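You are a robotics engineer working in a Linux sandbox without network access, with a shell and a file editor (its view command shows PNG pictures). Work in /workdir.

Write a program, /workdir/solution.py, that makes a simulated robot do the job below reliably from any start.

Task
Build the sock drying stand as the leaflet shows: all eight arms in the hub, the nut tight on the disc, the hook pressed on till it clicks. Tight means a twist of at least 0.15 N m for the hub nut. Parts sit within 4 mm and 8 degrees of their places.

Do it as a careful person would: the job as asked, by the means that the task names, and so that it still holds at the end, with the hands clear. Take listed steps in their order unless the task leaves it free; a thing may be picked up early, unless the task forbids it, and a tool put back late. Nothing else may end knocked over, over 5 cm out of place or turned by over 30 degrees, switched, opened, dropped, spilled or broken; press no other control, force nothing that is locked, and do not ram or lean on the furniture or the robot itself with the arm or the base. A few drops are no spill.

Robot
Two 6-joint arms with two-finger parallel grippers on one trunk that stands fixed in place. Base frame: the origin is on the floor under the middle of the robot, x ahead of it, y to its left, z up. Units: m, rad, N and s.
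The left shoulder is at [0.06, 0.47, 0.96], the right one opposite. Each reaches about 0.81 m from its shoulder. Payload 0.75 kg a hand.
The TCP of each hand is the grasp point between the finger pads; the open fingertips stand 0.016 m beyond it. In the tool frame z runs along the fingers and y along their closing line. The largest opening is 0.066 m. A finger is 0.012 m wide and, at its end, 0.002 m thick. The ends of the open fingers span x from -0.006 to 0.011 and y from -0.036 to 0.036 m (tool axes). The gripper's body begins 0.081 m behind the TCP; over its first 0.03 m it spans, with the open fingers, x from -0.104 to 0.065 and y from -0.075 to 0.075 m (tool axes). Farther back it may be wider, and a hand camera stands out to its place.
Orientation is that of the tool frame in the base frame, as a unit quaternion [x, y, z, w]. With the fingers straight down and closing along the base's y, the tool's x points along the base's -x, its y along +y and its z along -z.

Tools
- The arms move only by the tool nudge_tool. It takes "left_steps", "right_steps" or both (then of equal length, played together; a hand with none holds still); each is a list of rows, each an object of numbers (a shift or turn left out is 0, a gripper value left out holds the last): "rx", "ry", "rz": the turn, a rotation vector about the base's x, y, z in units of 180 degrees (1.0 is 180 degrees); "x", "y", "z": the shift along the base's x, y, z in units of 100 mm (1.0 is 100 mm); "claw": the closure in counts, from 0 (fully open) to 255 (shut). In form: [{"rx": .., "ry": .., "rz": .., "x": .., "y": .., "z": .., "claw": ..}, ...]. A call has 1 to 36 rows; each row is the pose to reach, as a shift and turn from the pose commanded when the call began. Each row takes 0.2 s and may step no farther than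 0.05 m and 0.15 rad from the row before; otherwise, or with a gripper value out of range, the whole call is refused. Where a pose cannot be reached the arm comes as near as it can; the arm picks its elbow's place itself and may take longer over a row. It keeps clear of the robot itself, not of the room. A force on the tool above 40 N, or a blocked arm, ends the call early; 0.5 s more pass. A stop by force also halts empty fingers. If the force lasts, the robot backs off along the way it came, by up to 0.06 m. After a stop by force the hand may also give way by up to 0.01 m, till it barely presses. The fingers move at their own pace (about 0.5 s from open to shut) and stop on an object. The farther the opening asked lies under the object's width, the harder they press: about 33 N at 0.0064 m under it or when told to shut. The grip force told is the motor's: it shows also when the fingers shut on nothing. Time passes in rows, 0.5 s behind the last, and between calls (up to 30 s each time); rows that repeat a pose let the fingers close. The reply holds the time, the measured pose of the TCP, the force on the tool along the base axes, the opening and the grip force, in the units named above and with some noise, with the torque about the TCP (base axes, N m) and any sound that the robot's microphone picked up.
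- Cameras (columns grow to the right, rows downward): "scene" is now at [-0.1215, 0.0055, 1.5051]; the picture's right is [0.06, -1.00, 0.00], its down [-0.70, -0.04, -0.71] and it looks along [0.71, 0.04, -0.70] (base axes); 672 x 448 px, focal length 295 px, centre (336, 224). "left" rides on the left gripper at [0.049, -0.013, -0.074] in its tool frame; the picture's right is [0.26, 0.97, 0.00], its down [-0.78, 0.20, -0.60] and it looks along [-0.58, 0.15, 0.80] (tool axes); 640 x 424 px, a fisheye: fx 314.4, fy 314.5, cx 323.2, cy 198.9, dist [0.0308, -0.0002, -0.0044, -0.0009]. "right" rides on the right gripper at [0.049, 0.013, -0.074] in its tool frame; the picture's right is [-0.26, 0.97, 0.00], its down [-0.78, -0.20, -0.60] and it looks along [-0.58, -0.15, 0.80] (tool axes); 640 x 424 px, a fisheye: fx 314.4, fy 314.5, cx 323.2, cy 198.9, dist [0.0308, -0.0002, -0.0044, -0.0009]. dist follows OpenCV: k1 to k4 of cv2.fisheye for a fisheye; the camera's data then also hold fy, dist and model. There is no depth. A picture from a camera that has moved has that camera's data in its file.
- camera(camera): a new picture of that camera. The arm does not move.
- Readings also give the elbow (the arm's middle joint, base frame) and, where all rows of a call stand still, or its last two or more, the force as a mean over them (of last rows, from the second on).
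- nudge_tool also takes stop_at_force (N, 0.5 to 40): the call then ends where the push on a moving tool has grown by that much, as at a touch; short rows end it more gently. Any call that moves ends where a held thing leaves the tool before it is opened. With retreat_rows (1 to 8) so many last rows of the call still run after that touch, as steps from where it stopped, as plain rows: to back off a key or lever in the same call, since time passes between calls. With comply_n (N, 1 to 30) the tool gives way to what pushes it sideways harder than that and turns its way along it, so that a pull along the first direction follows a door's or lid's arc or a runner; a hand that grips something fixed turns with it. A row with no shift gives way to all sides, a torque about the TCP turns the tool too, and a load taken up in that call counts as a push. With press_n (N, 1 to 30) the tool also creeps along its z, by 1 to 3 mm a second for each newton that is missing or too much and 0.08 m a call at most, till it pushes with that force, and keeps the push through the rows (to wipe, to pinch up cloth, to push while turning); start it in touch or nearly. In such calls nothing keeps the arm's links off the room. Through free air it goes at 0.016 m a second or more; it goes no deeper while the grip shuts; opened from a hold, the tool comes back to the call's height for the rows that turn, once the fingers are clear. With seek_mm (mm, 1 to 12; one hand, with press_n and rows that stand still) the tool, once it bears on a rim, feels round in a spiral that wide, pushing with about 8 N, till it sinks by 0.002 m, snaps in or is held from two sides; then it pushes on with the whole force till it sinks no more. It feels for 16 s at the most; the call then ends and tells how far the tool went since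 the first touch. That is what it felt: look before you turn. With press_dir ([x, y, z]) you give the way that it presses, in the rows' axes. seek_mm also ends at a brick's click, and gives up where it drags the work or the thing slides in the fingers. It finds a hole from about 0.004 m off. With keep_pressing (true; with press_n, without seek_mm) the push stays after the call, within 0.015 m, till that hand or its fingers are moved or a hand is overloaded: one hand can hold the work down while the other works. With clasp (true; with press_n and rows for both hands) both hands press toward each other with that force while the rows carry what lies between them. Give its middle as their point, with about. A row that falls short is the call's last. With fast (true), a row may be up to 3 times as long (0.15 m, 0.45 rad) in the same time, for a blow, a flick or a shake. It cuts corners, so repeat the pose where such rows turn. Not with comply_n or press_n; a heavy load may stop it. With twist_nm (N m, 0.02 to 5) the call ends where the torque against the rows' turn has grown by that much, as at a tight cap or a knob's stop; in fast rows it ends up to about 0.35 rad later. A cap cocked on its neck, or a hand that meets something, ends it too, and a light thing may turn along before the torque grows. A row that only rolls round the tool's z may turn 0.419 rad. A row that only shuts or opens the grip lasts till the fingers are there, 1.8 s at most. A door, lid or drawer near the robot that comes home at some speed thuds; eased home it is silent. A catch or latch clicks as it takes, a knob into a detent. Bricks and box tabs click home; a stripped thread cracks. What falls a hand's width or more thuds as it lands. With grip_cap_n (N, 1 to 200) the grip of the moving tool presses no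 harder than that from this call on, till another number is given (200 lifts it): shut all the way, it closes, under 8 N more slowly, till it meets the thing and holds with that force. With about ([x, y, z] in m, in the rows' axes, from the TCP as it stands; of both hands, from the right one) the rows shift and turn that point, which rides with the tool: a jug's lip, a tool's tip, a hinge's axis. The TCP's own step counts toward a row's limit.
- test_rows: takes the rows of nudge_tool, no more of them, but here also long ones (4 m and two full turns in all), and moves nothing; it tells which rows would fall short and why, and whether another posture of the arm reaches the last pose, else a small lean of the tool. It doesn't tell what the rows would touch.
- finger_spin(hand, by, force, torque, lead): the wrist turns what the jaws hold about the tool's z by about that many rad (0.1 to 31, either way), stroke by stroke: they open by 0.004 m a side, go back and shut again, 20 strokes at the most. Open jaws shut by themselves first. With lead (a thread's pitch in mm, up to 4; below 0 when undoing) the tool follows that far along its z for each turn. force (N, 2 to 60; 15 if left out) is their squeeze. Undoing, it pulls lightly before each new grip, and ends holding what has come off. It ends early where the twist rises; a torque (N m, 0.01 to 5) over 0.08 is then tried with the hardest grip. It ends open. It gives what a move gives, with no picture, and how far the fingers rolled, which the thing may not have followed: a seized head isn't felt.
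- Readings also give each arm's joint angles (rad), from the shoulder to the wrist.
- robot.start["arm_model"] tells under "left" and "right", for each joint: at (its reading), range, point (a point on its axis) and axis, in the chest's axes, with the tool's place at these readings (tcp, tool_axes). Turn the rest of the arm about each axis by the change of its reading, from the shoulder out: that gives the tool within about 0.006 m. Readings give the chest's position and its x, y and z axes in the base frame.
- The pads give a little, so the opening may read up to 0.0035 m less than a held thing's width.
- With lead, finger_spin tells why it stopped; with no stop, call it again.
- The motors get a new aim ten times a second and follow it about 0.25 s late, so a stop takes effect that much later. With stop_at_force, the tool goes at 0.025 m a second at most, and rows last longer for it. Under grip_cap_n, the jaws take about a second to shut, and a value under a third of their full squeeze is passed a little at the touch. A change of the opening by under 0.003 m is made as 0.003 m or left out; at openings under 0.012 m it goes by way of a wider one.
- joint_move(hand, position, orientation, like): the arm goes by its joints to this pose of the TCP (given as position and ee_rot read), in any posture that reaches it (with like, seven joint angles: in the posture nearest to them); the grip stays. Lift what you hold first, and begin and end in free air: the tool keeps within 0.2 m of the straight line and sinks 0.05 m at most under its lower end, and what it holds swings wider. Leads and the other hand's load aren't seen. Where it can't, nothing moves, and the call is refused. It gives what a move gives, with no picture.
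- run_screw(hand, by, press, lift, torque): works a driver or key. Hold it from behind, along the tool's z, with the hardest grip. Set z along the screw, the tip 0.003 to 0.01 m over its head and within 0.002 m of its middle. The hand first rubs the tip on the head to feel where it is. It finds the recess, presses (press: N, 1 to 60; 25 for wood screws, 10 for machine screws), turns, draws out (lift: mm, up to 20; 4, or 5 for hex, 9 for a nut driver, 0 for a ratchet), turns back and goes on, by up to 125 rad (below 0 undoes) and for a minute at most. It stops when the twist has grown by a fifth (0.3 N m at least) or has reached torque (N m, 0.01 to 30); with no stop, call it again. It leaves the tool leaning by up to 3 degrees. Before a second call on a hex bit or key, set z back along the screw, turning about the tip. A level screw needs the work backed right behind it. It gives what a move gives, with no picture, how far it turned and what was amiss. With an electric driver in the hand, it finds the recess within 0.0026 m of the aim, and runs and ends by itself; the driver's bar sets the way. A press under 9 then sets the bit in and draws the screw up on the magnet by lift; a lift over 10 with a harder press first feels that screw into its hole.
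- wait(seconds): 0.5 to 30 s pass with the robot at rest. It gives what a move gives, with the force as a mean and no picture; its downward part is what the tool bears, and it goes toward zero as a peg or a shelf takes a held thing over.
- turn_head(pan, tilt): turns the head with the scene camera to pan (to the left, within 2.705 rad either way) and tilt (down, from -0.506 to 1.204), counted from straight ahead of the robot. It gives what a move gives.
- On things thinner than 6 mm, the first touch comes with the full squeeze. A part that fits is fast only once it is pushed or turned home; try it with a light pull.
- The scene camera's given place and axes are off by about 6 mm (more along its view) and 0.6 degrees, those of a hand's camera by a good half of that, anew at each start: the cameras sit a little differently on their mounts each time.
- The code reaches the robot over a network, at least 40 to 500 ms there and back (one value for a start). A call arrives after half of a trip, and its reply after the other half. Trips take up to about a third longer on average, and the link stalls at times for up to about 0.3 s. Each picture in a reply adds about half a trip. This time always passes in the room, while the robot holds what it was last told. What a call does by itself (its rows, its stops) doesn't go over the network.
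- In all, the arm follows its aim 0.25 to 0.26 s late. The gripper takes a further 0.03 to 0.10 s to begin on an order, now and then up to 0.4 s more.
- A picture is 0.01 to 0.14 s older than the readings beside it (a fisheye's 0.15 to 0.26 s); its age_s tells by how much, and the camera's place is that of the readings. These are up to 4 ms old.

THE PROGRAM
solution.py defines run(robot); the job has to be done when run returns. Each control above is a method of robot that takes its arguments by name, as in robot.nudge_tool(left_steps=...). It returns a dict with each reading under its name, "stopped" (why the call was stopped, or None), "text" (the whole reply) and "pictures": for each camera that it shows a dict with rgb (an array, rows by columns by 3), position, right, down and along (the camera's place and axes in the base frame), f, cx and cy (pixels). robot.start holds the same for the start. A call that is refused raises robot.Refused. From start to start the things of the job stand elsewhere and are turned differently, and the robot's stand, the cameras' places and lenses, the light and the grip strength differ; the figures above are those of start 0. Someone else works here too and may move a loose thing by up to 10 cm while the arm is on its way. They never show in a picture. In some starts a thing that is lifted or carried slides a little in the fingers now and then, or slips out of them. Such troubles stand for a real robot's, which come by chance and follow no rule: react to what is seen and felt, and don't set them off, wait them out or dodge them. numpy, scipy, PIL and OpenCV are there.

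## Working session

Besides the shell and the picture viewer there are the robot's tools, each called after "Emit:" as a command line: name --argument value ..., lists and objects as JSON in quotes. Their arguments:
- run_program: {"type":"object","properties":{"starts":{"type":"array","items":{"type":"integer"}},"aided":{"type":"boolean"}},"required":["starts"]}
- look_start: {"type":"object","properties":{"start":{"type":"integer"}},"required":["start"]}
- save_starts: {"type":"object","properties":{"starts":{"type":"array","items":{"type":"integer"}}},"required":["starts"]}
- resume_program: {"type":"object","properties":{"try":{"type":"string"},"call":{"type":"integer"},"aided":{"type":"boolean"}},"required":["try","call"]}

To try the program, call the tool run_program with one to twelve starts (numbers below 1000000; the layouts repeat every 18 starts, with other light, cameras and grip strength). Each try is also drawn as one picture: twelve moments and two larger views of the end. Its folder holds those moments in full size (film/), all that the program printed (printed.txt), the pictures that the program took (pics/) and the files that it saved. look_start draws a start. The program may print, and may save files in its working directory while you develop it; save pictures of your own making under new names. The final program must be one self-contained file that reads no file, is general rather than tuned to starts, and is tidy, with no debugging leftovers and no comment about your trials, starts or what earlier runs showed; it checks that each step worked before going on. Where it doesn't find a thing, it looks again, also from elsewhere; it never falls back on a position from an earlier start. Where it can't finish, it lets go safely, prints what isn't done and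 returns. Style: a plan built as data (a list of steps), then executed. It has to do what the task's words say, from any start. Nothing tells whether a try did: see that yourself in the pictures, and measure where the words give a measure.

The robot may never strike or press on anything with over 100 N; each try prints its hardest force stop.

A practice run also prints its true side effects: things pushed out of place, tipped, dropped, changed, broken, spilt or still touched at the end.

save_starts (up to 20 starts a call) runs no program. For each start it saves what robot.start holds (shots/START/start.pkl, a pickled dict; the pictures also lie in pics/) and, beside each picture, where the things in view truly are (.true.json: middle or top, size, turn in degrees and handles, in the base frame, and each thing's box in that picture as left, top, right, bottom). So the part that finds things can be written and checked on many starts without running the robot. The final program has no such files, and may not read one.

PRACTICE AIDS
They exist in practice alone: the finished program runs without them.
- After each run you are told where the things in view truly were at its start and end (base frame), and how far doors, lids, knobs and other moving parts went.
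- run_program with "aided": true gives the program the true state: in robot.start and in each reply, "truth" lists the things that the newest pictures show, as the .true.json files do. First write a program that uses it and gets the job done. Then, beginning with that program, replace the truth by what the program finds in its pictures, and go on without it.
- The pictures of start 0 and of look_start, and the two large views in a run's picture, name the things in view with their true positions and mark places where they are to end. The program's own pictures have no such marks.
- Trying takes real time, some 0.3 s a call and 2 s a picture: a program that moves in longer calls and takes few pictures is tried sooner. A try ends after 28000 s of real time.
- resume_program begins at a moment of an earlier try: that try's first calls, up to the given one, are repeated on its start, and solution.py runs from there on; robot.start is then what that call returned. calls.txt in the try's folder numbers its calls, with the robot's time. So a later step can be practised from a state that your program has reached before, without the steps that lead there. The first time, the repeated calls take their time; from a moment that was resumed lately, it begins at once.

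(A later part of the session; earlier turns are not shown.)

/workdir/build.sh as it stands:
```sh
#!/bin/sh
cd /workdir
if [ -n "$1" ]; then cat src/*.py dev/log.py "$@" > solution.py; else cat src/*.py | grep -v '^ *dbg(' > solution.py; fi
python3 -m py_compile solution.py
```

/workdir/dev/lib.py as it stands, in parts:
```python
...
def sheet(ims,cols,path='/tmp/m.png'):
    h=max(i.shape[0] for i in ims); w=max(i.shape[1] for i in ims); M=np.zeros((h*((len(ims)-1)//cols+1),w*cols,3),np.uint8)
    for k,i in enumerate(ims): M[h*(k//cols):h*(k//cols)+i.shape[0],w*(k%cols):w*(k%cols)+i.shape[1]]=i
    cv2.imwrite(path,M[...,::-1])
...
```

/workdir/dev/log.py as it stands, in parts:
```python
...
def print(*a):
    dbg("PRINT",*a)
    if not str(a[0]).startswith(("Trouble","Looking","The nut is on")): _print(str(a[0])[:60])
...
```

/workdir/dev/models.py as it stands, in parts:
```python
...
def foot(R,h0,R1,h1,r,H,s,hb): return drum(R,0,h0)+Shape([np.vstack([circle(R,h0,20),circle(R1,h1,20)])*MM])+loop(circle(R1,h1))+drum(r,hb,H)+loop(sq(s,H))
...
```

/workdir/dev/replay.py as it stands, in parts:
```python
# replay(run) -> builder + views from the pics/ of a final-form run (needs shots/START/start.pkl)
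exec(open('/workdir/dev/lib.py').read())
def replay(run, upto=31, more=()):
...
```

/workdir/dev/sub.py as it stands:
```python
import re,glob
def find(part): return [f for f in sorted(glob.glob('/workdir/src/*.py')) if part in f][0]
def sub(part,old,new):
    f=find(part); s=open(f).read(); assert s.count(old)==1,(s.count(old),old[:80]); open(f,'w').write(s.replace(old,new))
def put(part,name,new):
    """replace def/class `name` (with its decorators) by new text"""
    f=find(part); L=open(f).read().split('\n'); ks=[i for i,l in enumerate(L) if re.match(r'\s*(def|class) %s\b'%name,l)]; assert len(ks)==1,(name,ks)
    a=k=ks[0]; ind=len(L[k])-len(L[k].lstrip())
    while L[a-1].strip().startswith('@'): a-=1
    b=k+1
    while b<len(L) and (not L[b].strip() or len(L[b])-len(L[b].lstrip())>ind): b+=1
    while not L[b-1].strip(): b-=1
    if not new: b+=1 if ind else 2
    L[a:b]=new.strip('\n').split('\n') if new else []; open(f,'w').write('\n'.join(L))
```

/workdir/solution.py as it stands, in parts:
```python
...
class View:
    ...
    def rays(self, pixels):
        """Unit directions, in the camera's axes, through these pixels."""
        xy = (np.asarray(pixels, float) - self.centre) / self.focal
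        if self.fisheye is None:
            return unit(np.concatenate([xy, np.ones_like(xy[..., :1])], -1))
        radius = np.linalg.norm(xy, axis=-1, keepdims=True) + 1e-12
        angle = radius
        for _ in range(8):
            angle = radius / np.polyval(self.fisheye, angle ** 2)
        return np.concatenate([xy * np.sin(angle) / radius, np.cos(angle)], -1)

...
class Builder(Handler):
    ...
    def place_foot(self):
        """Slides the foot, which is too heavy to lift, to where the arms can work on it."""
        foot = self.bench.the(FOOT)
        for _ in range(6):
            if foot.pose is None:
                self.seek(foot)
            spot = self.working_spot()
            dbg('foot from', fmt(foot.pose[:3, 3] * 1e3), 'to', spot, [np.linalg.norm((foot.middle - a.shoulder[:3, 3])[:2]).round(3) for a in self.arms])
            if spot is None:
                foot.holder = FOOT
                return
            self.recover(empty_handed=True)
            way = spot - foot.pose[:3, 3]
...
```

```bash
cd /workdir && sed -n '/STEP place/,/STEP pole/p' runs/047_start1028/dbg.txt | grep -vE "settled|travel" | cut -c1-170; grep -B3 -A3 "refit pole m 0.31" runs/047_start68/dbg.txt | cut -c1-150
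```

```text
[68 v30 101s] STEP place the foot
[68 v30 101s] foot from 436.9 -97.8 736.5 to [0.3    0.005  0.7357] [0.683, 0.53]
[68 v30 101s] grasp foot right lean 50 x up -0.77 skew 0 cost 1.0
[70 v31 137s]    refit foot m 0.10 s 27   8.1  -6.5  -0.2 -19.0  -5.3  -0.2 
[70 v31 137s] PRINT Trouble with 'place the foot': the foot is not where it was.
[70 v31 137s] MARK fail70
[70 v31 137s] 
[76 v34 147s]    refit foot m 0.02 s 19  -1.6  -2.5   0.3  11.0  -6.5   0.0 
[76 v34 147s]    search foot m 0.49 s 382 471.2 -167.4 735.6 0.49
[76 v34 147s] foot from 471.2 -167.4 735.6 to [0.3    0.005  0.7357] [0.76, 0.511]
[76 v34 147s] grasp foot right lean 40 x up -0.64 skew 0 cost 1.3
[78 v35 153s]    refit foot m 0.55 s 136  -0.3   0.2   0.3  -3.0  -2.3  -1.9 
[85 v35 162s]    shut 0.0399 27.9   0.1   0.8  -0.2   4.0  -1.9   3.7
[86 v35 164s]    drag 12.0 -39.6  39.9   0.0 lag -10.1  -8.7   5.5  -4.3   0.7  13.3  15.3 [11.  -1.  -3.3] 0.0363
[87 v35 166s]    drag 9.0  -6.2   9.6   0.0 lag -3.3  -5.8   0.2  -4.7   0.8  14.7  13.4 [11.3 -1.  -2.3] 0.0361
[91 v36 171s]    refit foot m 0.51 s 136   1.3 -14.2   0.5  -3.6   3.1  91.3 
[91 v36 171s] foot from 427.8 -143.1 736.1 to [0.3    0.005  0.7357] [0.716, 0.493]
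[91 v36 171s] grasp foot right lean 50 x up -0.77 skew 0 cost 1.5
[93 v37 175s]    refit foot m 0.57 s 136   0.0   0.0   0.0  -2.4  -2.3   0.0 
[98 v37 181s]    shut 0.0399 28.0   0.2   0.8  -0.6  -1.6  -1.6   2.7
[99 v37 184s]    drag 12.0 -33.9  39.3   0.0 lag -10.8  -9.2   6.3  -3.2  -2.8   3.4  22.2 [10.7 -0.5 -2.6] 0.0359
[103 v38 190s]    refit foot m 0.53 s 138   1.6 -14.0   0.1  -1.7   1.1 103.3 
[103 v38 190s] foot from 397.7 -124.3 735.7 to [0.3    0.005  0.7357] [0.685, 0.484]
[103 v38 190s] grasp foot right lean 50 x up -0.77 skew 0 cost 1.7
[105 v39 195s]    refit foot m 0.54 s 128   0.3   0.0   0.5  -0.5   1.2   1.9 
[110 v39 201s]    shut 0.0399 27.6   0.2   0.6  -0.4   1.3   1.3  -1.7
[111 v39 204s]    drag 12.0 -29.1  38.5   0.0 lag -12.0 -11.7   6.2  -2.8  -3.2   5.7  27.6 [11.   1.2 -2.9] 0.0357
[115 v40 212s]    refit foot m 0.53 s 156   2.3 -15.6  -0.3   0.2   0.9 185.0 
[115 v40 212s] foot from 367.8 -105.8 735.3 to [0.3    0.005  0.7357] [0.655, 0.477]
[115 v40 212s] grasp foot right lean 40 x up -0.64 skew 0 cost 1.4
[117 v41 219s]    refit foot m 0.62 s 147   0.0   0.0   0.9  -3.7  -4.5   2.9 
[122 v41 225s]    shut 0.0397 27.8   0.0  -0.1  -0.2   0.6   2.2  -2.6
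[123 v41 228s]    drag 12.0 -28.2  46.1   0.0 lag -28.0 -25.9  17.0  -3.9   3.2  21.4  33.1 [ 1.6  2.6 -6.8] 0.034
[127 v42 233s]    refit foot m 0.57 s 148  17.9 -11.1   0.1  -3.3   0.7  35.8 
[127 v42 233s] foot from 340.5 -69.7 735.8 to [0.3    0.005  0.7357] [0.61, 0.49]
[127 v42 233s] grasp foot left lean 40 x up -0.64 skew 0 cost 1.0
[130 v43 245s]    refit foot m 0.61 s 156   0.3  -1.0  -0.2   4.8   1.7  -0.3 
[135 v43 252s]    shut 0.0397 27.9  -0.1  -0.7  -0.5   0.2   3.1  -0.5
[136 v43 254s]    drag 12.0 -30.7  56.9   0.0 lag -2.6   4.6   5.4  -2.6   7.0  -5.2  -2.6 [ 10.4 -12.6   0.2] 0.0397
[137 v43 255s]    drag 11.2 -18.7  20.7   0.0 lag -5.2  -1.6   5.6  -5.1  14.1  -2.6 -11.1 [  8.6 -10.1  -0.5] 0.0395
[141 v44 261s]    refit foot m 0.62 s 174  -4.3  -9.2  -0.3   0.5   1.7 131.1 
[141 v44 261s] foot from 307.8 -20.8 735.4 to [0.3    0.005  0.7357] [0.551, 0.514]
[141 v44 261s] grasp foot left lean 40 x up -0.64 skew 0 cost 0.4
[143 v45 265s]    refit foot m 0.67 s 165  -0.2   0.1   0.5   1.7   0.4   0.9 
[149 v45 272s]    shut 0.0397 28.1   0.3   0.3   0.1  -2.0   2.9   4.3
[150 v45 274s]    drag 12.0  -7.6  25.7   0.0 lag -3.5   1.5   4.0  -1.6   8.0 -11.0 -10.4 [  8.3 -16.    0.2] 0.0397
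[154 v46 280s]    refit foot m 0.63 s 167  -1.5  -1.5  -0.2   1.9   3.1 143.8 
[154 v46 280s] PRINT Trouble with 'place the foot': the foot does not slide to its place.
[154 v46 280s] MARK fail154
[154 v46 280s] 
[154 v46 280s] foot from 301.8   3.0 735.5 to None [0.528, 0.532]
[154 v46 280s] MARK place
[154 v46 280s] 
[154 v46 280s] STEP pole into the foot
[84 v32 146s] fetch pole (1.5726608894892216, 1, 64, [0, 2])
[84 v32 146s] grasp pole right lean 20 x up -0.34 skew 0 cost 1.2
[84 v32 146s]    travel right [0, 14, 1] 0.01 0.46 1.40 0.37 1.24 -1.56 room 24 25 1
[86 v33 151s]    refit pole m 0.31 s 52  -0.3  -0.6  -0.0  -4.1   0.1  -3.5 
[88 v33 153s]       settled 0   0.2   0.3   0.9  -0.1  -2.6  -0.4 | trim 1 -2 1 -0 -1 1
[91 v33 156s]       settled 1   0.2  -0.3   0.3  -1.1  -4.7  -0.9 | trim 1 -5 5 2 -1 1
[92 v33 157s]    shut 0.0148 32.9  -0.8   0.5  -0.2   1.8   9.0   0.7
```

```bash
cd /workdir && python3 - <<'EOF'
exec(open('dev/lib.py').read())
files=sorted(glob.glob('runs/040_start70/pics/*.png'),key=lambda f:int(os.path.basename(f).split('_')[0]))[3:]
print(len(files))
ims=[]
for k in range(108,128):
    im=cv2.resize(cv2.imread(files[k])[...,::-1],None,fx=0.5,fy=0.5,interpolation=cv2.INTER_AREA); cv2.putText(im,f'{k} '+os.path.basename(files[k])[:-4],(60,20),0,0.5,(255,0,255),1); ims.append(im)
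sheet(ims,5)
EOF
grep -h "is not where it was" runs/03[0-9]_*/dbg.txt runs/047*/dbg.txt | sed 's/.*: the //' | sort | uniq -c
```

```text
141
      2 arm is not where it was.
      1 foot is not where it was.
      4 hub is not where it was.
      2 nut is not where it was.
      5 pole is not where it was.
```

View /tmp/m.png

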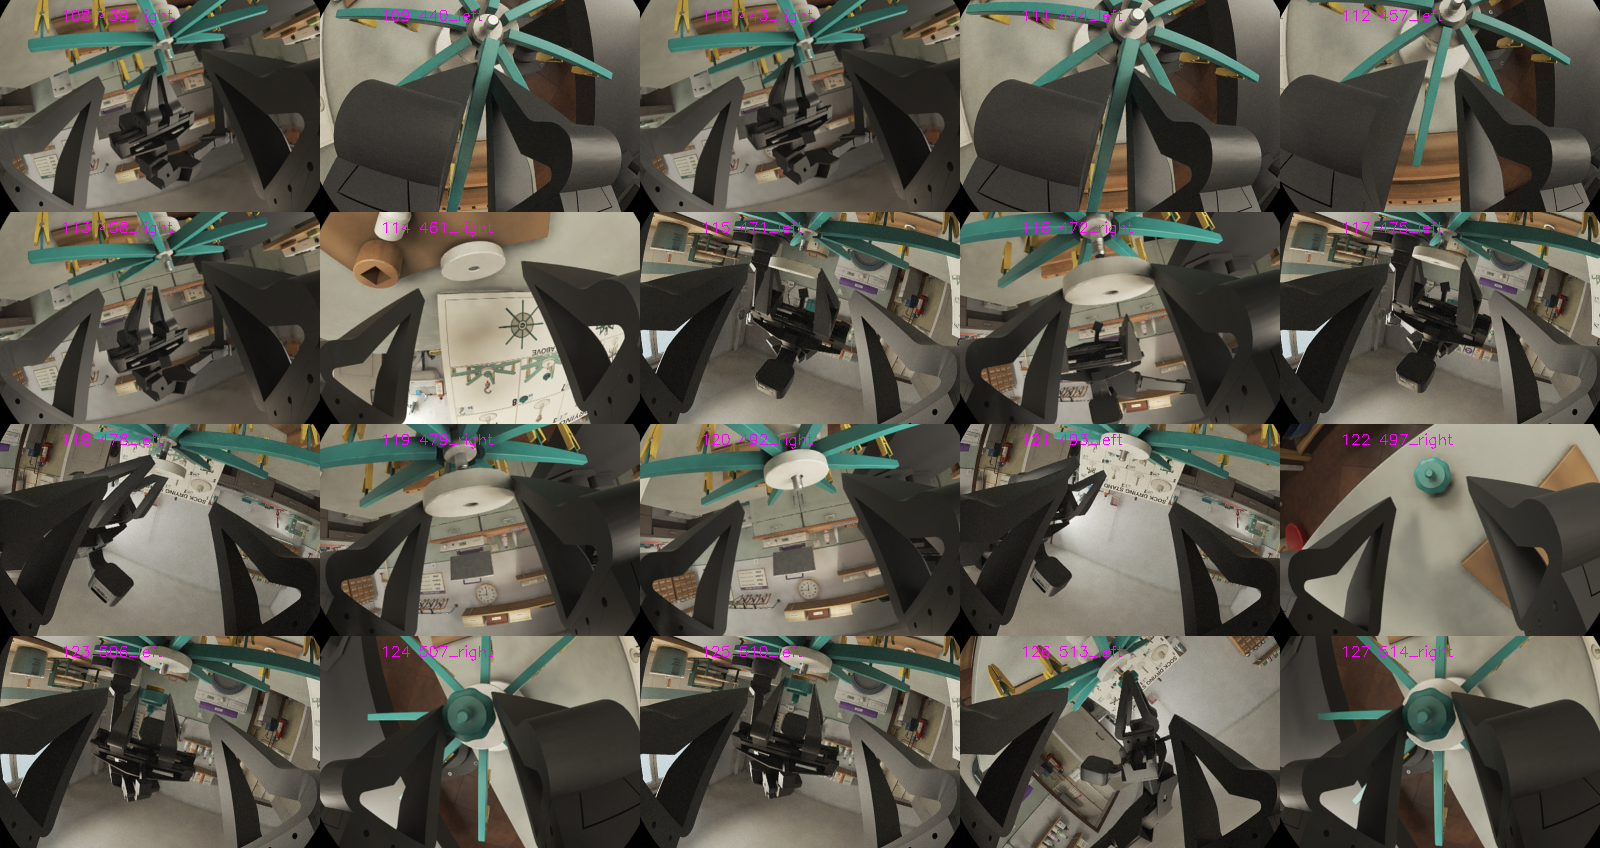

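```bash
cd /workdir && python3 - <<'EOF'
exec(open('dev/lib.py').read())
files=sorted(glob.glob('runs/040_start70/pics/*.png'),key=lambda f:int(os.path.basename(f).split('_')[0]))[3:]
ims=[]
for k in (96,103,104,105,106,107):
    im=cv2.resize(cv2.imread(files[k])[...,::-1],None,fx=0.8,fy=0.8,interpolation=cv2.INTER_AREA); cv2.putText(im,f'{k} '+os.path.basename(files[k])[:-4],(60,20),0,0.5,(255,0,255),1); ims.append(im)
sheet(ims,3)
EOF
grep -B4 "arm is not where it was" runs/03[0-9]_*/dbg.txt | cut -c1-160
```

```text
runs/031_start31/dbg.txt-[342 v87 718s] fetch arm (0.3929332074815663, 0, 94, [0, 0])
runs/031_start31/dbg.txt-[342 v87 718s] grasp arm left lean 15 x up -0.26 skew 0 cost 0.1
runs/031_start31/dbg.txt-[342 v87 718s]    travel left [0, 1] -0.38 0.22 1.90 -0.45 0.99 -1.65 room 30 29 1
runs/031_start31/dbg.txt-[344 v88 729s]    refit arm m 0.29 s 58   0.6   0.2   0.2   0.1  -6.7   6.6 
runs/031_start31/dbg.txt:[344 v88 729s] PRINT Trouble with 'arm 3 into the hub': the arm is not where it was.
--
runs/038_start57/dbg.txt-[391 v98 630s] grasp arm left lean 10 x up 0.17 skew 0 cost 0.1
runs/038_start57/dbg.txt-[391 v98 630s]    travel right [0, 1] -0.52 -0.37 1.81 0.00 1.70 0.00 room 30 30 1
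runs/038_start57/dbg.txt-[392 v98 635s]    travel left [0, 9, 1] -0.34 0.68 1.18 0.20 1.29 1.34 room 18 29 1
runs/038_start57/dbg.txt-[394 v99 638s]    refit arm m 0.59 s 120   2.8   1.4   0.2  -4.0 -22.6  16.8 
runs/038_start57/dbg.txt:[394 v99 638s] PRINT Trouble with 'arm 8 into the hub': the arm is not where it was.
```

View /tmp/m.png

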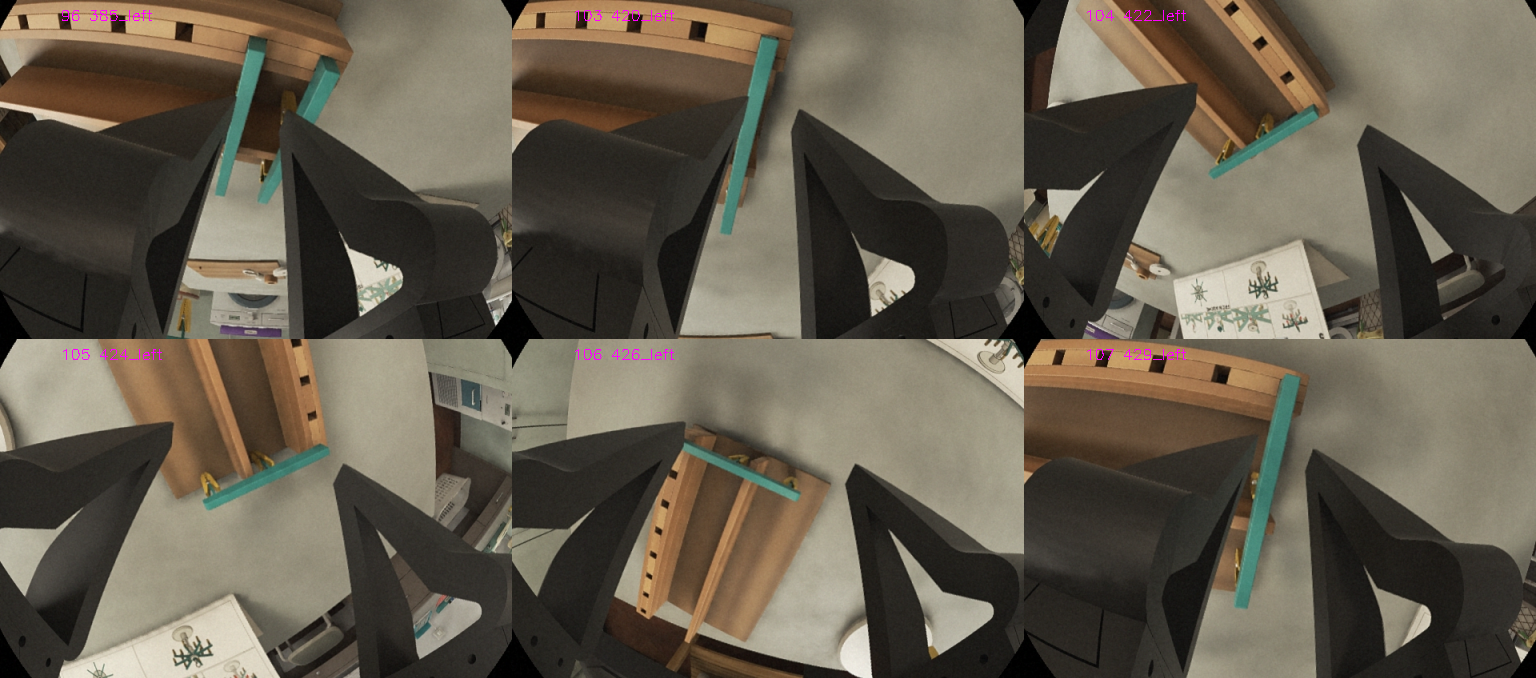

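```bash
cd /workdir && cat > /tmp/e.py <<'EOF'
exec(open('dev/sub.py').read())
sub('70_building','''        for _ in range(6):
            if foot.pose is None:''','''        for _ in range(8):
            if foot.pose is None:''')
EOF
python3 /tmp/e.py; ./build.sh; python3 dev/unused.py; awk 'length>124 {print FNR": "$0}' solution.py; cp solution.py dev/final_v2.py; md5sum solution.py
```

```text
unused globals ['__add__']
attrs set()
undefined {'refusal', 'failure'}
1283:                 options += [self.match(thing, T, views_of(T), snug, T, loose) for T in self.wedged(thing) + [thing.last_pose]]
1343:             seen = np.vstack([white] + [colours(FOOT, self.the(FOOT).pose, view) for view in views if view.camera == camera])
1596:     POLE: (grips((0, 0, 130), 16, SQUARE, LEANS, 3, lambda lean: ((lean + 25) / 90) ** 2 + (lean > 10 or lean == SEEN_END_ON))
1741:         arm.glide(next((T for T in (pose(share * way) @ tool for share in (1, 0.7, 0.45)) if arm.solve(T) is not None), tool))
1845:         """Gives up a thing that has slipped. If it still hangs in the fingers, it is set down by feel where it was taken."""
2042:         found = self.watch(helper, apply(T, joint.tip) + joint.depth * UP, joint.elevations, keep_from=lowest, across=across)
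19b5d352857318d9c9f44787fdb176a6  solution.py
```

Emit:
run_program --starts '[75,76,77,78,79,80,81]'

```text
start 75: the program ran to its end; ended at 1138 s after 699 calls; force stops 0; side effects: none; picture: runs/048_start75/film.png
truly, at the start (base frame, m): sock stand foot middle [0.413, 0.037, 0.781], turned -129.0 degrees; square pole middle [0.583, -0.352, 0.833], turned -96.0 degrees; sock stand hub middle [0.541, -0.244, 0.807], turned -114.0 degrees; peg arm middle [0.313, 0.339, 0.794], turned -100.0 degrees; peg arm middle [0.348, 0.333, 0.794], turned -100.0 degrees; peg arm middle [0.384, 0.327, 0.794], turned -100.0 degrees; peg arm middle [0.419, 0.321, 0.794], turned -100.0 degrees; peg arm middle [0.455, 0.315, 0.794], turned -100.0 degrees; peg arm middle [0.49, 0.309, 0.794], turned -100.0 degrees; peg arm middle [0.526, 0.303, 0.794], turned -100.0 degrees; peg arm middle [0.561, 0.297, 0.794], turned -100.0 degrees; locking disc middle [0.318, -0.307, 0.755], turned 67.0 degrees; hub nut middle [0.487, -0.322, 0.773], turned 17.0 degrees; sock stand hook middle [0.353, -0.395, 0.757], turned -130.0 degrees; arm board middle [0.436, 0.314, 0.781], turned -100.0 degrees; hub board middle [0.498, -0.298, 0.764], turned -96.0 degrees
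truly, at the end (base frame, m): sock stand foot middle [0.342, 0.021, 0.781], turned -137.0 degrees; square pole middle [0.342, 0.021, 0.841], turned -47.0 degrees; sock stand hub middle [0.342, 0.021, 0.927], turned -46.0 degrees; peg arm middle [0.337, -0.061, 0.922], turned -95.0 degrees; peg arm middle [0.287, 0.08, 0.922], turned 133.0 degrees; peg arm middle [0.397, -0.04, 0.922], turned -49.0 degrees; peg arm middle [0.281, -0.033, 0.922], turned -139.0 degrees; peg arm middle [0.402, 0.076, 0.923], turned 43.0 degrees; peg arm middle [0.261, 0.024, 0.922], turned 177.0 degrees; peg arm middle [0.423, 0.018, 0.922], turned -2.0 degrees; peg arm middle [0.345, 0.102, 0.922], turned 88.0 degrees; locking disc middle [0.343, 0.02, 0.959], turned -59.0 degrees; hub nut middle [0.342, 0.021, 0.979], turned -54.0 degrees; sock stand hook middle [0.342, 0.02, 1.014], turned -164.0 degrees; arm board middle [0.433, 0.316, 0.781], turned -99.0 degrees
The nut is on the disc, with a twist of about 0.37 N m.
The stand is built.

start 76: the program ran to its end; ended at 1251 s after 829 calls; force stops 0; side effects: none; picture: runs/048_start76/film.png
truly, at the start (base frame, m): sock stand foot middle [0.482, 0.059, 0.768], turned 99.0 degrees; square pole middle [0.539, -0.311, 0.821], turned -91.0 degrees; sock stand hub middle [0.276, -0.286, 0.786], turned -176.0 degrees; peg arm middle [0.402, 0.432, 0.782], turned -108.0 degrees; peg arm middle [0.437, 0.421, 0.782], turned -108.0 degrees; peg arm middle [0.471, 0.409, 0.782], turned -108.0 degrees; peg arm middle [0.505, 0.398, 0.782], turned -108.0 degrees; peg arm middle [0.539, 0.387, 0.782], turned -108.0 degrees; peg arm middle [0.574, 0.376, 0.782], turned -108.0 degrees; peg arm middle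 [0.608, 0.365, 0.782], turned -108.0 degrees; peg arm middle [0.642, 0.354, 0.782], turned -108.0 degrees; locking disc middle [0.469, -0.198, 0.751], turned 119.0 degrees; hub nut middle [0.447, -0.323, 0.76], turned -35.0 degrees; sock stand hook middle [0.4, -0.221, 0.752], turned -65.0 degrees; hub board middle [0.45, -0.264, 0.752], turned -91.0 degrees; arm board middle [0.521, 0.389, 0.769], turned -108.0 degrees
truly, at the end (base frame, m): sock stand foot middle [0.35, 0.043, 0.768], turned 104.0 degrees; square pole middle [0.35, 0.043, 0.829], turned -76.0 degrees; sock stand hub middle [0.35, 0.043, 0.914], turned 15.0 degrees; peg arm middle [0.419, 0.0, 0.91], turned -32.0 degrees; peg arm middle [0.429, 0.063, 0.91], turned 14.0 degrees; peg arm middle [0.369, -0.037, 0.91], turned -77.0 degrees; peg arm middle [0.271, 0.024, 0.91], turned -167.0 degrees; peg arm middle [0.308, -0.027, 0.91], turned -122.0 degrees; peg arm middle [0.28, 0.085, 0.91], turned 148.0 degrees; peg arm middle [0.393, 0.112, 0.91], turned 58.0 degrees; peg arm middle [0.331, 0.122, 0.91], turned 103.0 degrees; locking disc middle [0.351, 0.043, 0.947], turned 100.0 degrees; hub nut middle [0.35, 0.043, 0.966], turned -151.0 degrees; sock stand hook middle [0.35, 0.043, 1.002], turned -177.0 degrees
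Trouble with 'arm 6 into the hub': the arm does not find its way in.
Trouble with 'nut tight on the disc': stopped (left hand): the held thing left the tool; the commanded pose is now the measured one.
Trouble with 'nut tight on the disc': stopped (left hand): the held thing left the tool; the commanded pose is now the measured one.
Trouble with 'nut tight on the disc': stopped (left hand): the held thing left the tool; the commanded pose is now the measured one.
Trouble with 'nut tight on the disc': stopped (left hand): the held thing left the tool; the commanded pose is now the measured one.
The nut is on the disc, with a twist of about 0.39 N m.
The stand is built.

start 77: the program ran to its end; ended at 1124 s after 707 calls; force stops 0; side effects: none; picture: runs/048_start77/film.png
truly, at the start (base frame, m): sock stand foot middle [0.409, 0.17, 0.78], turned 23.0 degrees; square pole middle [0.453, -0.13, 0.833], turned -70.0 degrees; sock stand hub middle [0.538, -0.067, 0.799], turned 47.0 degrees; peg arm middle [0.233, 0.452, 0.794], turned -82.0 degrees; peg arm middle [0.269, 0.457, 0.794], turned -82.0 degrees; peg arm middle [0.304, 0.462, 0.794], turned -82.0 degrees; peg arm middle [0.34, 0.468, 0.794], turned -82.0 degrees; peg arm middle [0.375, 0.473, 0.794], turned -82.0 degrees; peg arm middle [0.411, 0.478, 0.794], turned -82.0 degrees; peg arm middle [0.447, 0.483, 0.794], turned -82.0 degrees; peg arm middle [0.482, 0.489, 0.794], turned -82.0 degrees; locking disc middle [0.359, -0.121, 0.763], turned -139.0 degrees; hub nut middle [0.25, -0.243, 0.766], turned 100.0 degrees; sock stand hook middle [0.286, -0.167, 0.765], turned 71.0 degrees; arm board middle [0.358, 0.466, 0.781], turned -82.0 degrees
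truly, at the end (base frame, m): sock stand foot middle [0.409, 0.17, 0.78], turned 23.0 degrees; square pole middle [0.409, 0.17, 0.841], turned 23.0 degrees; sock stand hub middle [0.409, 0.17, 0.926], turned 114.0 degrees; peg arm middle [0.379, 0.245, 0.922], turned 111.0 degrees; peg arm middle [0.334, 0.139, 0.922], turned -158.0 degrees; peg arm middle [0.334, 0.202, 0.922], turned 156.0 degrees; peg arm middle [0.484, 0.138, 0.922], turned -24.0 degrees; peg arm middle [0.377, 0.095, 0.922], turned -114.0 degrees; peg arm middle [0.441, 0.244, 0.922], turned 66.0 degrees; peg arm middle [0.44, 0.094, 0.922], turned -68.0 degrees; peg arm middle [0.485, 0.2, 0.922], turned 22.0 degrees; locking disc middle [0.41, 0.169, 0.959], turned -73.0 degrees; hub nut middle [0.409, 0.17, 0.978], turned -54.0 degrees; sock stand hook middle [0.409, 0.17, 1.014], turned 161.0 degrees; arm board middle [0.356, 0.466, 0.781], turned -81.0 degrees
Trouble with 'hub onto the pole': the hub is not where it was.
The nut is on the disc, with a twist of about 0.37 N m.
The stand is built.

start 78: the program ran to its end; ended at 1333 s after 778 calls; force stops 0; side effects: none; picture: runs/048_start78/film.png
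truly, at the start (base frame, m): sock stand foot middle [0.571, -0.045, 0.772], turned -135.0 degrees; square pole middle [0.638, -0.423, 0.824], turned -77.0 degrees; sock stand hub middle [0.615, -0.351, 0.798], turned -104.0 degrees; peg arm middle [0.417, 0.183, 0.785], turned -80.0 degrees; peg arm middle [0.452, 0.189, 0.785], turned -80.0 degrees; peg arm middle [0.488, 0.195, 0.785], turned -80.0 degrees; peg arm middle [0.523, 0.202, 0.785], turned -80.0 degrees; peg arm middle [0.559, 0.208, 0.785], turned -80.0 degrees; peg arm middle [0.594, 0.214, 0.785], turned -80.0 degrees; peg arm middle [0.63, 0.22, 0.785], turned -80.0 degrees; peg arm middle [0.665, 0.227, 0.785], turned -80.0 degrees; locking disc middle [0.468, -0.353, 0.754], turned 155.0 degrees; hub nut middle [0.369, -0.394, 0.756], turned -21.0 degrees; sock stand hook middle [0.54, -0.337, 0.756], turned 108.0 degrees
truly, at the end (base frame, m): sock stand foot middle [0.375, -0.011, 0.772], turned -128.0 degrees; square pole middle [0.375, -0.011, 0.832], turned -38.0 degrees; sock stand hub middle [0.375, -0.011, 0.918], turned -38.0 degrees; peg arm middle [0.427, 0.052, 0.913], turned 50.0 degrees; peg arm middle [0.294, -0.02, 0.913], turned -174.0 degrees; peg arm middle [0.366, 0.07, 0.913], turned 96.0 degrees; peg arm middle [0.312, 0.04, 0.913], turned 141.0 degrees; peg arm middle [0.385, -0.092, 0.913], turned -84.0 degrees; peg arm middle [0.439, -0.062, 0.913], turned -39.0 degrees; peg arm middle [0.456, -0.003, 0.913], turned 5.0 degrees; peg arm middle [0.325, -0.075, 0.913], turned -129.0 degrees; locking disc middle [0.375, -0.01, 0.95], turned -31.0 degrees; hub nut middle [0.375, -0.011, 0.969], turned 100.0 degrees; sock stand hook middle [0.375, -0.01, 1.005],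 turned 94.0 degrees
Trouble with 'arm 1 into the hub': the arm does not find its way in.
Trouble with 'arm 4 into the hub': stopped in row 10 (left hand): the held thing left the tool; the commanded pose is now the measured one.
The arm has slipped.
The nut is on the disc, with a twist of about 0.29 N m.
The stand is built.

start 79: the program ran to its end; ended at 1165 s after 697 calls; force stops 0; side effects: none; picture: runs/048_start79/film.png
truly, at the start (base frame, m): sock stand foot middle [0.359, 0.138, 0.772], turned -25.0 degrees; square pole middle [0.54, -0.213, 0.824], turned -85.0 degrees; sock stand hub middle [0.546, -0.106, 0.798], turned -34.0 degrees; peg arm middle [0.236, 0.462, 0.785], turned -108.0 degrees; peg arm middle [0.27, 0.451, 0.785], turned -108.0 degrees; peg arm middle [0.304, 0.439, 0.785], turned -108.0 degrees; peg arm middle [0.338, 0.428, 0.785], turned -108.0 degrees; peg arm middle [0.372, 0.416, 0.785], turned -108.0 degrees; peg arm middle [0.406, 0.405, 0.785], turned -108.0 degrees; peg arm middle [0.44, 0.394, 0.785], turned -108.0 degrees; peg arm middle [0.475, 0.382, 0.785], turned -108.0 degrees; locking disc middle [0.432, -0.243, 0.754], turned -21.0 degrees; hub nut middle [0.248, -0.184, 0.756], turned -63.0 degrees; sock stand hook middle [0.34, -0.23, 0.756], turned -135.0 degrees; arm board middle [0.354, 0.418, 0.772], turned -108.0 degrees; hub board middle [0.446, -0.176, 0.755], turned -85.0 degrees
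truly, at the end (base frame, m): sock stand foot middle [0.326, 0.101, 0.772], turned -30.0 degrees; square pole middle [0.326, 0.101, 0.832], turned -120.0 degrees; sock stand hub middle [0.326, 0.101, 0.918], turned 61.0 degrees; peg arm middle [0.305, 0.18, 0.914], turned 105.0 degrees; peg arm middle [0.405, 0.121, 0.914], turned 14.0 degrees; peg arm middle [0.247, 0.08, 0.913], turned -165.0 degrees; peg arm middle [0.346, 0.022, 0.914], turned -76.0 degrees; peg arm middle [0.396, 0.059, 0.913], turned -31.0 degrees; peg arm middle [0.284, 0.031, 0.913], turned -121.0 degrees; peg arm middle [0.256, 0.142, 0.913], turned 150.0 degrees; peg arm middle [0.368, 0.171, 0.913], turned 58.0 degrees; locking disc middle [0.326, 0.101, 0.95], turned -117.0 degrees; hub nut middle [0.326, 0.101, 0.97], turned 126.0 degrees; sock stand hook middle [0.325, 0.101, 1.005], turned -168.0 degrees; arm board middle [0.35, 0.418, 0.772], turned -108.0 degrees
Trouble with 'arm 3 into the hub': the arm does not find its way in.
The nut is on the disc, with a twist of about 0.38 N m.
The stand is built.

start 80: the program ran to its end; ended at 1115 s after 725 calls; force stops 0; side effects: none; picture: runs/048_start80/film.png
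truly, at the start (base frame, m): sock stand foot middle [0.477, -0.001, 0.782], turned 12.0 degrees; square pole middle [0.594, -0.331, 0.834], turned -91.0 degrees; sock stand hub middle [0.606, -0.226, 0.808], turned -43.0 degrees; peg arm middle [0.376, 0.337, 0.795], turned -89.0 degrees; peg arm middle [0.412, 0.337, 0.795], turned -89.0 degrees; peg arm middle [0.448, 0.338, 0.795], turned -89.0 degrees; peg arm middle [0.484, 0.338, 0.795], turned -89.0 degrees; peg arm middle [0.52, 0.339, 0.795], turned -89.0 degrees; peg arm middle [0.556, 0.339, 0.795], turned -89.0 degrees; peg arm middle [0.592, 0.34, 0.795], turned -89.0 degrees; peg arm middle [0.628, 0.34, 0.795], turned -89.0 degrees; locking disc middle [0.358, -0.246, 0.761], turned 30.0 degrees; hub nut middle [0.536, -0.297, 0.774], turned 83.0 degrees; sock stand hook middle [0.48, -0.265, 0.766], turned -47.0 degrees; arm board middle [0.502, 0.334, 0.782], turned -89.0 degrees; hub board middle [0.505, -0.285, 0.765], turned -91.0 degrees
truly, at the end (base frame, m): sock stand foot middle [0.376, 0.037, 0.782], turned 20.0 degrees; square pole middle [0.376, 0.037, 0.842], turned -160.0 degrees; sock stand hub middle [0.376, 0.037, 0.928], turned 21.0 degrees; peg arm middle [0.3, 0.009, 0.923], turned -161.0 degrees; peg arm middle [0.401, -0.041, 0.923], turned -73.0 degrees; peg arm middle [0.349, 0.114, 0.924], turned 109.0 degrees; peg arm middle [0.453, 0.064, 0.923], turned 19.0 degrees; peg arm middle [0.342, -0.037, 0.923], turned -115.0 degrees; peg arm middle [0.303, 0.071, 0.923], turned 155.0 degrees; peg arm middle [0.411, 0.11, 0.923], turned 64.0 degrees; peg arm middle [0.45, 0.002, 0.923], turned -26.0 degrees; locking disc middle [0.376, 0.037, 0.96], turned -90.0 degrees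; hub nut middle [0.376, 0.037, 0.98], turned 9.0 degrees; sock stand hook middle [0.376, 0.037, 1.015], turned -178.0 degrees
Trouble with 'arm 4 into the hub': stopped in row 10 (left hand): the held thing left the tool; the commanded pose is now the measured one.
The arm has slipped.
Trouble with 'disc onto the hub': the disc does not find its way in.
The nut is on the disc, with a twist of about 0.35 N m.
The stand is built.

start 81: the program ran to its end; ended at 1221 s after 766 calls; force stops 0; side effects: none; picture: runs/048_start81/film.png
truly, at the start (base frame, m): sock stand foot middle [0.465, 0.025, 0.772], turned 145.0 degrees; square pole middle [0.606, -0.349, 0.824], turned -85.0 degrees; sock stand hub middle [0.484, -0.259, 0.798], turned -107.0 degrees; peg arm middle [0.303, 0.291, 0.785], turned -86.0 degrees; peg arm middle [0.339, 0.294, 0.785], turned -86.0 degrees; peg arm middle [0.375, 0.296, 0.785], turned -86.0 degrees; peg arm middle [0.41, 0.299, 0.785], turned -86.0 degrees; peg arm middle [0.446, 0.301, 0.785], turned -86.0 degrees; peg arm middle [0.482, 0.304, 0.785], turned -86.0 degrees; peg arm middle [0.518, 0.307, 0.785], turned -86.0 degrees; peg arm middle [0.554, 0.309, 0.785], turned -86.0 degrees; locking disc middle [0.355, -0.366, 0.746], turned 121.0 degrees; hub nut middle [0.654, -0.327, 0.757], turned -80.0 degrees; sock stand hook middle [0.587, -0.256, 0.756], turned -24.0 degrees; arm board middle [0.429, 0.296, 0.772], turned -86.0 degrees; hub board middle [0.512, -0.312, 0.755], turned -85.0 degrees
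truly, at the end (base frame, m): sock stand foot middle [0.345, 0.042, 0.772], turned 134.0 degrees; square pole middle [0.345, 0.042, 0.832], turned -136.0 degrees; sock stand hub middle [0.345, 0.042, 0.918], turned -135.0 degrees; peg arm middle [0.289, 0.101, 0.913], turned 133.0 degrees; peg arm middle [0.404, 0.098, 0.913], turned 43.0 degrees; peg arm middle [0.4, -0.018, 0.913], turned -48.0 degrees; peg arm middle [0.285, -0.013, 0.913], turned -138.0 degrees; peg arm middle [0.342, -0.039, 0.913], turned -93.0 degrees; peg arm middle [0.264, 0.045, 0.913], turned 178.0 degrees; peg arm middle [0.426, 0.04, 0.913], turned -2.0 degrees; peg arm middle [0.348, 0.123, 0.913], turned 88.0 degrees; locking disc middle [0.345, 0.042, 0.95], turned -18.0 degrees; hub nut middle [0.345, 0.042, 0.969], turned -87.0 degrees; sock stand hook middle [0.344, 0.042, 1.005], turned -157.0 degrees
Trouble with 'disc onto the hub': the disc does not find its way in.
The nut is on the disc, with a twist of about 0.49 N m.
The stand is built.
```

```bash
cd /workdir; md5sum solution.py dev/final_v2.py; awk 'NR>590 && NR<775 {printf "%s", substr($4,1,1); if ($4=="camera") printf "(%s)", $1}' runs/048_start76/calls.txt; echo; sed -n '/STEP nut/,/STEP hook/p' runs/039_start65/dbg.txt | grep -E "roll|stroke|PRINT|gap" | tail -52 | cut -c1-130
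```

```text
19b5d352857318d9c9f44787fdb176a6  solution.py
19b5d352857318d9c9f44787fdb176a6  dev/final_v2.py
jjjnjjnjjjjnjjnjjjjnjjjnjjjjnjjjnjjjjjjjjnjjjjjnjjjjjjjjjjnjjjjjnjjjjjjjjnnnc(667)njnjjjjjjjjjnjjjjjjnnnc(690)njnjjjjjjjjjnjjjjjjjnnnc(714)njnjjjjjjjjjjjnjjjjjjnnnc(739)njnjjjjjjjjjnjjjnnnc(759)nnc(762)njjnjnnnc(771)njj
[577 v127 1072s]       roll 12 0.02  -2.5  -0.2   0.9 0.0295 [ 3.2 -5.2 -0.3]
[578 v127 1073s]       roll 16 0.06  -2.5   0.3   0.9 0.0295 [ 4.2 -5.1  0.3]
[578 v127 1073s]    stroke 7 16 0.09 0.06 0.0295
[585 v127 1084s]       roll 4 0.01   0.1  -0.7   2.4 0.0293 [-6.7  8.1 -1. ]
[586 v127 1086s]       roll 8 0.02  -0.4  -1.2   2.5 0.029 [-0.2 -1.4  2.7]
[587 v127 1088s]       roll 12 0.06  -0.7  -0.8   2.5 0.0293 [-3.2  3.6  0.2]
[588 v127 1090s]       roll 16 0.00  -0.3  -0.6   2.2 0.029 [-3.4  4.   1. ]
[588 v127 1090s]    stroke 8 16 0.09 0.00 0.029
[596 v127 1102s]       roll 4 0.03  -0.6   0.2   0.0 0.029 [ 1.5 -4.3 -0.1]
[597 v127 1104s]       roll 8 0.04  -1.2  -0.0  -0.0 0.029 [ 1.1 -5.4  0.1]
[598 v127 1106s]       roll 12 0.08  -1.6   0.4  -0.0 0.029 [ 3.6 -7.   0.4]
[599 v127 1108s]       roll 16 0.03  -0.7   1.0  -0.4 0.029 [ 4.9 -9.2 -0.1]
[599 v127 1108s]    stroke 9 16 0.09 0.03 0.029
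[604 v127 1116s]       roll 2 0.01   0.6  -1.0   0.4 0.029 [-0.6  0.4  1.3]
[605 v127 1118s]       roll 4 0.06   0.2  -0.9   0.3 0.029 [-3.4  3.8  0.2]
[606 v127 1119s]       roll 6 0.03  -0.3  -1.1   0.4 0.029 [-5.2  6.5  0.6]
[607 v127 1120s]       roll 8 0.06  -0.6  -1.1   0.5 0.029 [-0.6 -1.8  2.3]
[608 v127 1122s]       roll 10 0.06  -0.7  -1.2   0.6 0.029 [-2.5  1.   0.9]
[609 v127 1123s]       roll 12 0.04  -1.0  -0.9   0.5 0.029 [-7.2  7.9 -0.4]
[610 v127 1124s]       roll 14 -0.01  -1.1  -0.3   0.4 0.029 [-6.8 10.2  0.1]
[611 v127 1126s]       roll 16 0.05  -1.0  -0.2   0.3 0.029 [-1.5  0.5  0.6]
[611 v127 1126s]    stroke 10 16 0.09 0.05 0.029
[619 v127 1138s]       roll 2 0.04  -0.7   0.7  -0.8 0.029 [ 1.7 -4.6 -0.2]
[620 v127 1139s]       roll 4 0.08  -0.2   0.0  -0.9 0.029 [ 1.5 -4.4  0.1]
[621 v127 1141s]       roll 6 0.03  -0.6  -0.0  -0.9 0.029 [ 3.  -5.4 -0.8]
[622 v127 1142s]       roll 8 0.06  -1.0  -0.5  -0.8 0.029 [ 5.8 -9.6  0.6]
[623 v127 1143s]       roll 10 0.08  -1.3  -0.0  -0.8 0.029 [  5.4 -10.1   0.7]
[624 v127 1145s]       roll 12 0.09  -1.1   0.8  -0.9 0.029 [ 0.5 -3.1 -0.7]
[625 v127 1146s]       roll 14 0.09  -1.0   1.1  -0.9 0.029 [ 0.7 -2.  -0.5]
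[626 v127 1147s]       roll 16 0.08  -0.6   0.9  -0.8 0.029 [ 5.3 -9.1 -0.2]
[626 v127 1147s]    stroke 11 16 0.09 0.08 0.029
[632 v127 1158s]       roll 2 0.11  -0.4  -0.7   0.1 0.029 [-2.3  4.5  0.4]
[633 v127 1159s]       roll 3 0.17  -0.4  -0.7  -0.0 0.029 [-2.6  3.5  0.8]
[634 v127 1160s]       roll 4 0.17  -0.4  -0.5  -0.1 0.029 [-1.5  0.6  0.8]
[635 v127 1161s]       roll 5 0.21  -0.4  -0.4  -0.1 0.029 [-4.3  6.5  0. ]
[636 v127 1163s]       roll 6 0.20  -0.3  -0.1  -0.2 0.029 [-3.4  2.9  1.1]
[637 v127 1164s]       roll 7 0.41  -0.3   0.5  -0.3 0.0293 [-6.8 10.3  0. ]
[638 v127 1165s]       roll 8 0.20   0.7   1.1  -0.6 0.029 [ 0.1 -1.3  5.7]
[639 v127 1166s]       roll 9 0.35   2.1   3.0  -0.5 0.0288 [-5.   7.8  2.6]
[640 v127 1168s]       roll 10 0.14   4.3   5.0  -0.4 0.026 [-5.6  9.5  2. ]
[641 v127 1170s] PRINT Trouble with 'nut tight on the disc': stopped (left hand): the held thing left the tool; the commanded pose
[660 v128 1197s]       roll 1 0.43  -0.1   0.1  -0.3 0.0293 [  5.7 -11.2   0.4]
[661 v128 1198s]       roll 2 0.14  -2.7   0.5  -0.4 0.0293 [ 0.9 -2.1  0. ]
[662 v128 1200s]       roll 3 0.36  -3.7   1.5  -0.5 0.0288 [-1.6  0.2  0.8]
[663 v128 1201s]       roll 4 0.07  -3.2   1.7   0.5 0.026 [-0.1 -0.8  0.8]
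[664 v128 1202s] PRINT Trouble with 'nut tight on the disc': stopped (left hand): the held thing left the tool; the commanded pose
[684 v129 1231s]       roll 1 0.17  -0.4   0.1  -1.3 0.0297 [ 5.5 -8.2  0.2]
[685 v129 1232s]       roll 2 0.43   0.1   0.5  -1.3 0.0293 [ 3.9 -6.3  0.6]
[686 v129 1234s]       roll 3 0.33  -2.1  -0.4  -1.2 0.0297 [ 3.1 -5.9 -0.5]
[686 v129 1234s]    stroke 0 3 0.09 0.33 0.0297
[690 v130 1240s]    gap 0.2
[690 v130 1240s] PRINT The nut is on the disc, with a twist of about 0.33 N m.
```

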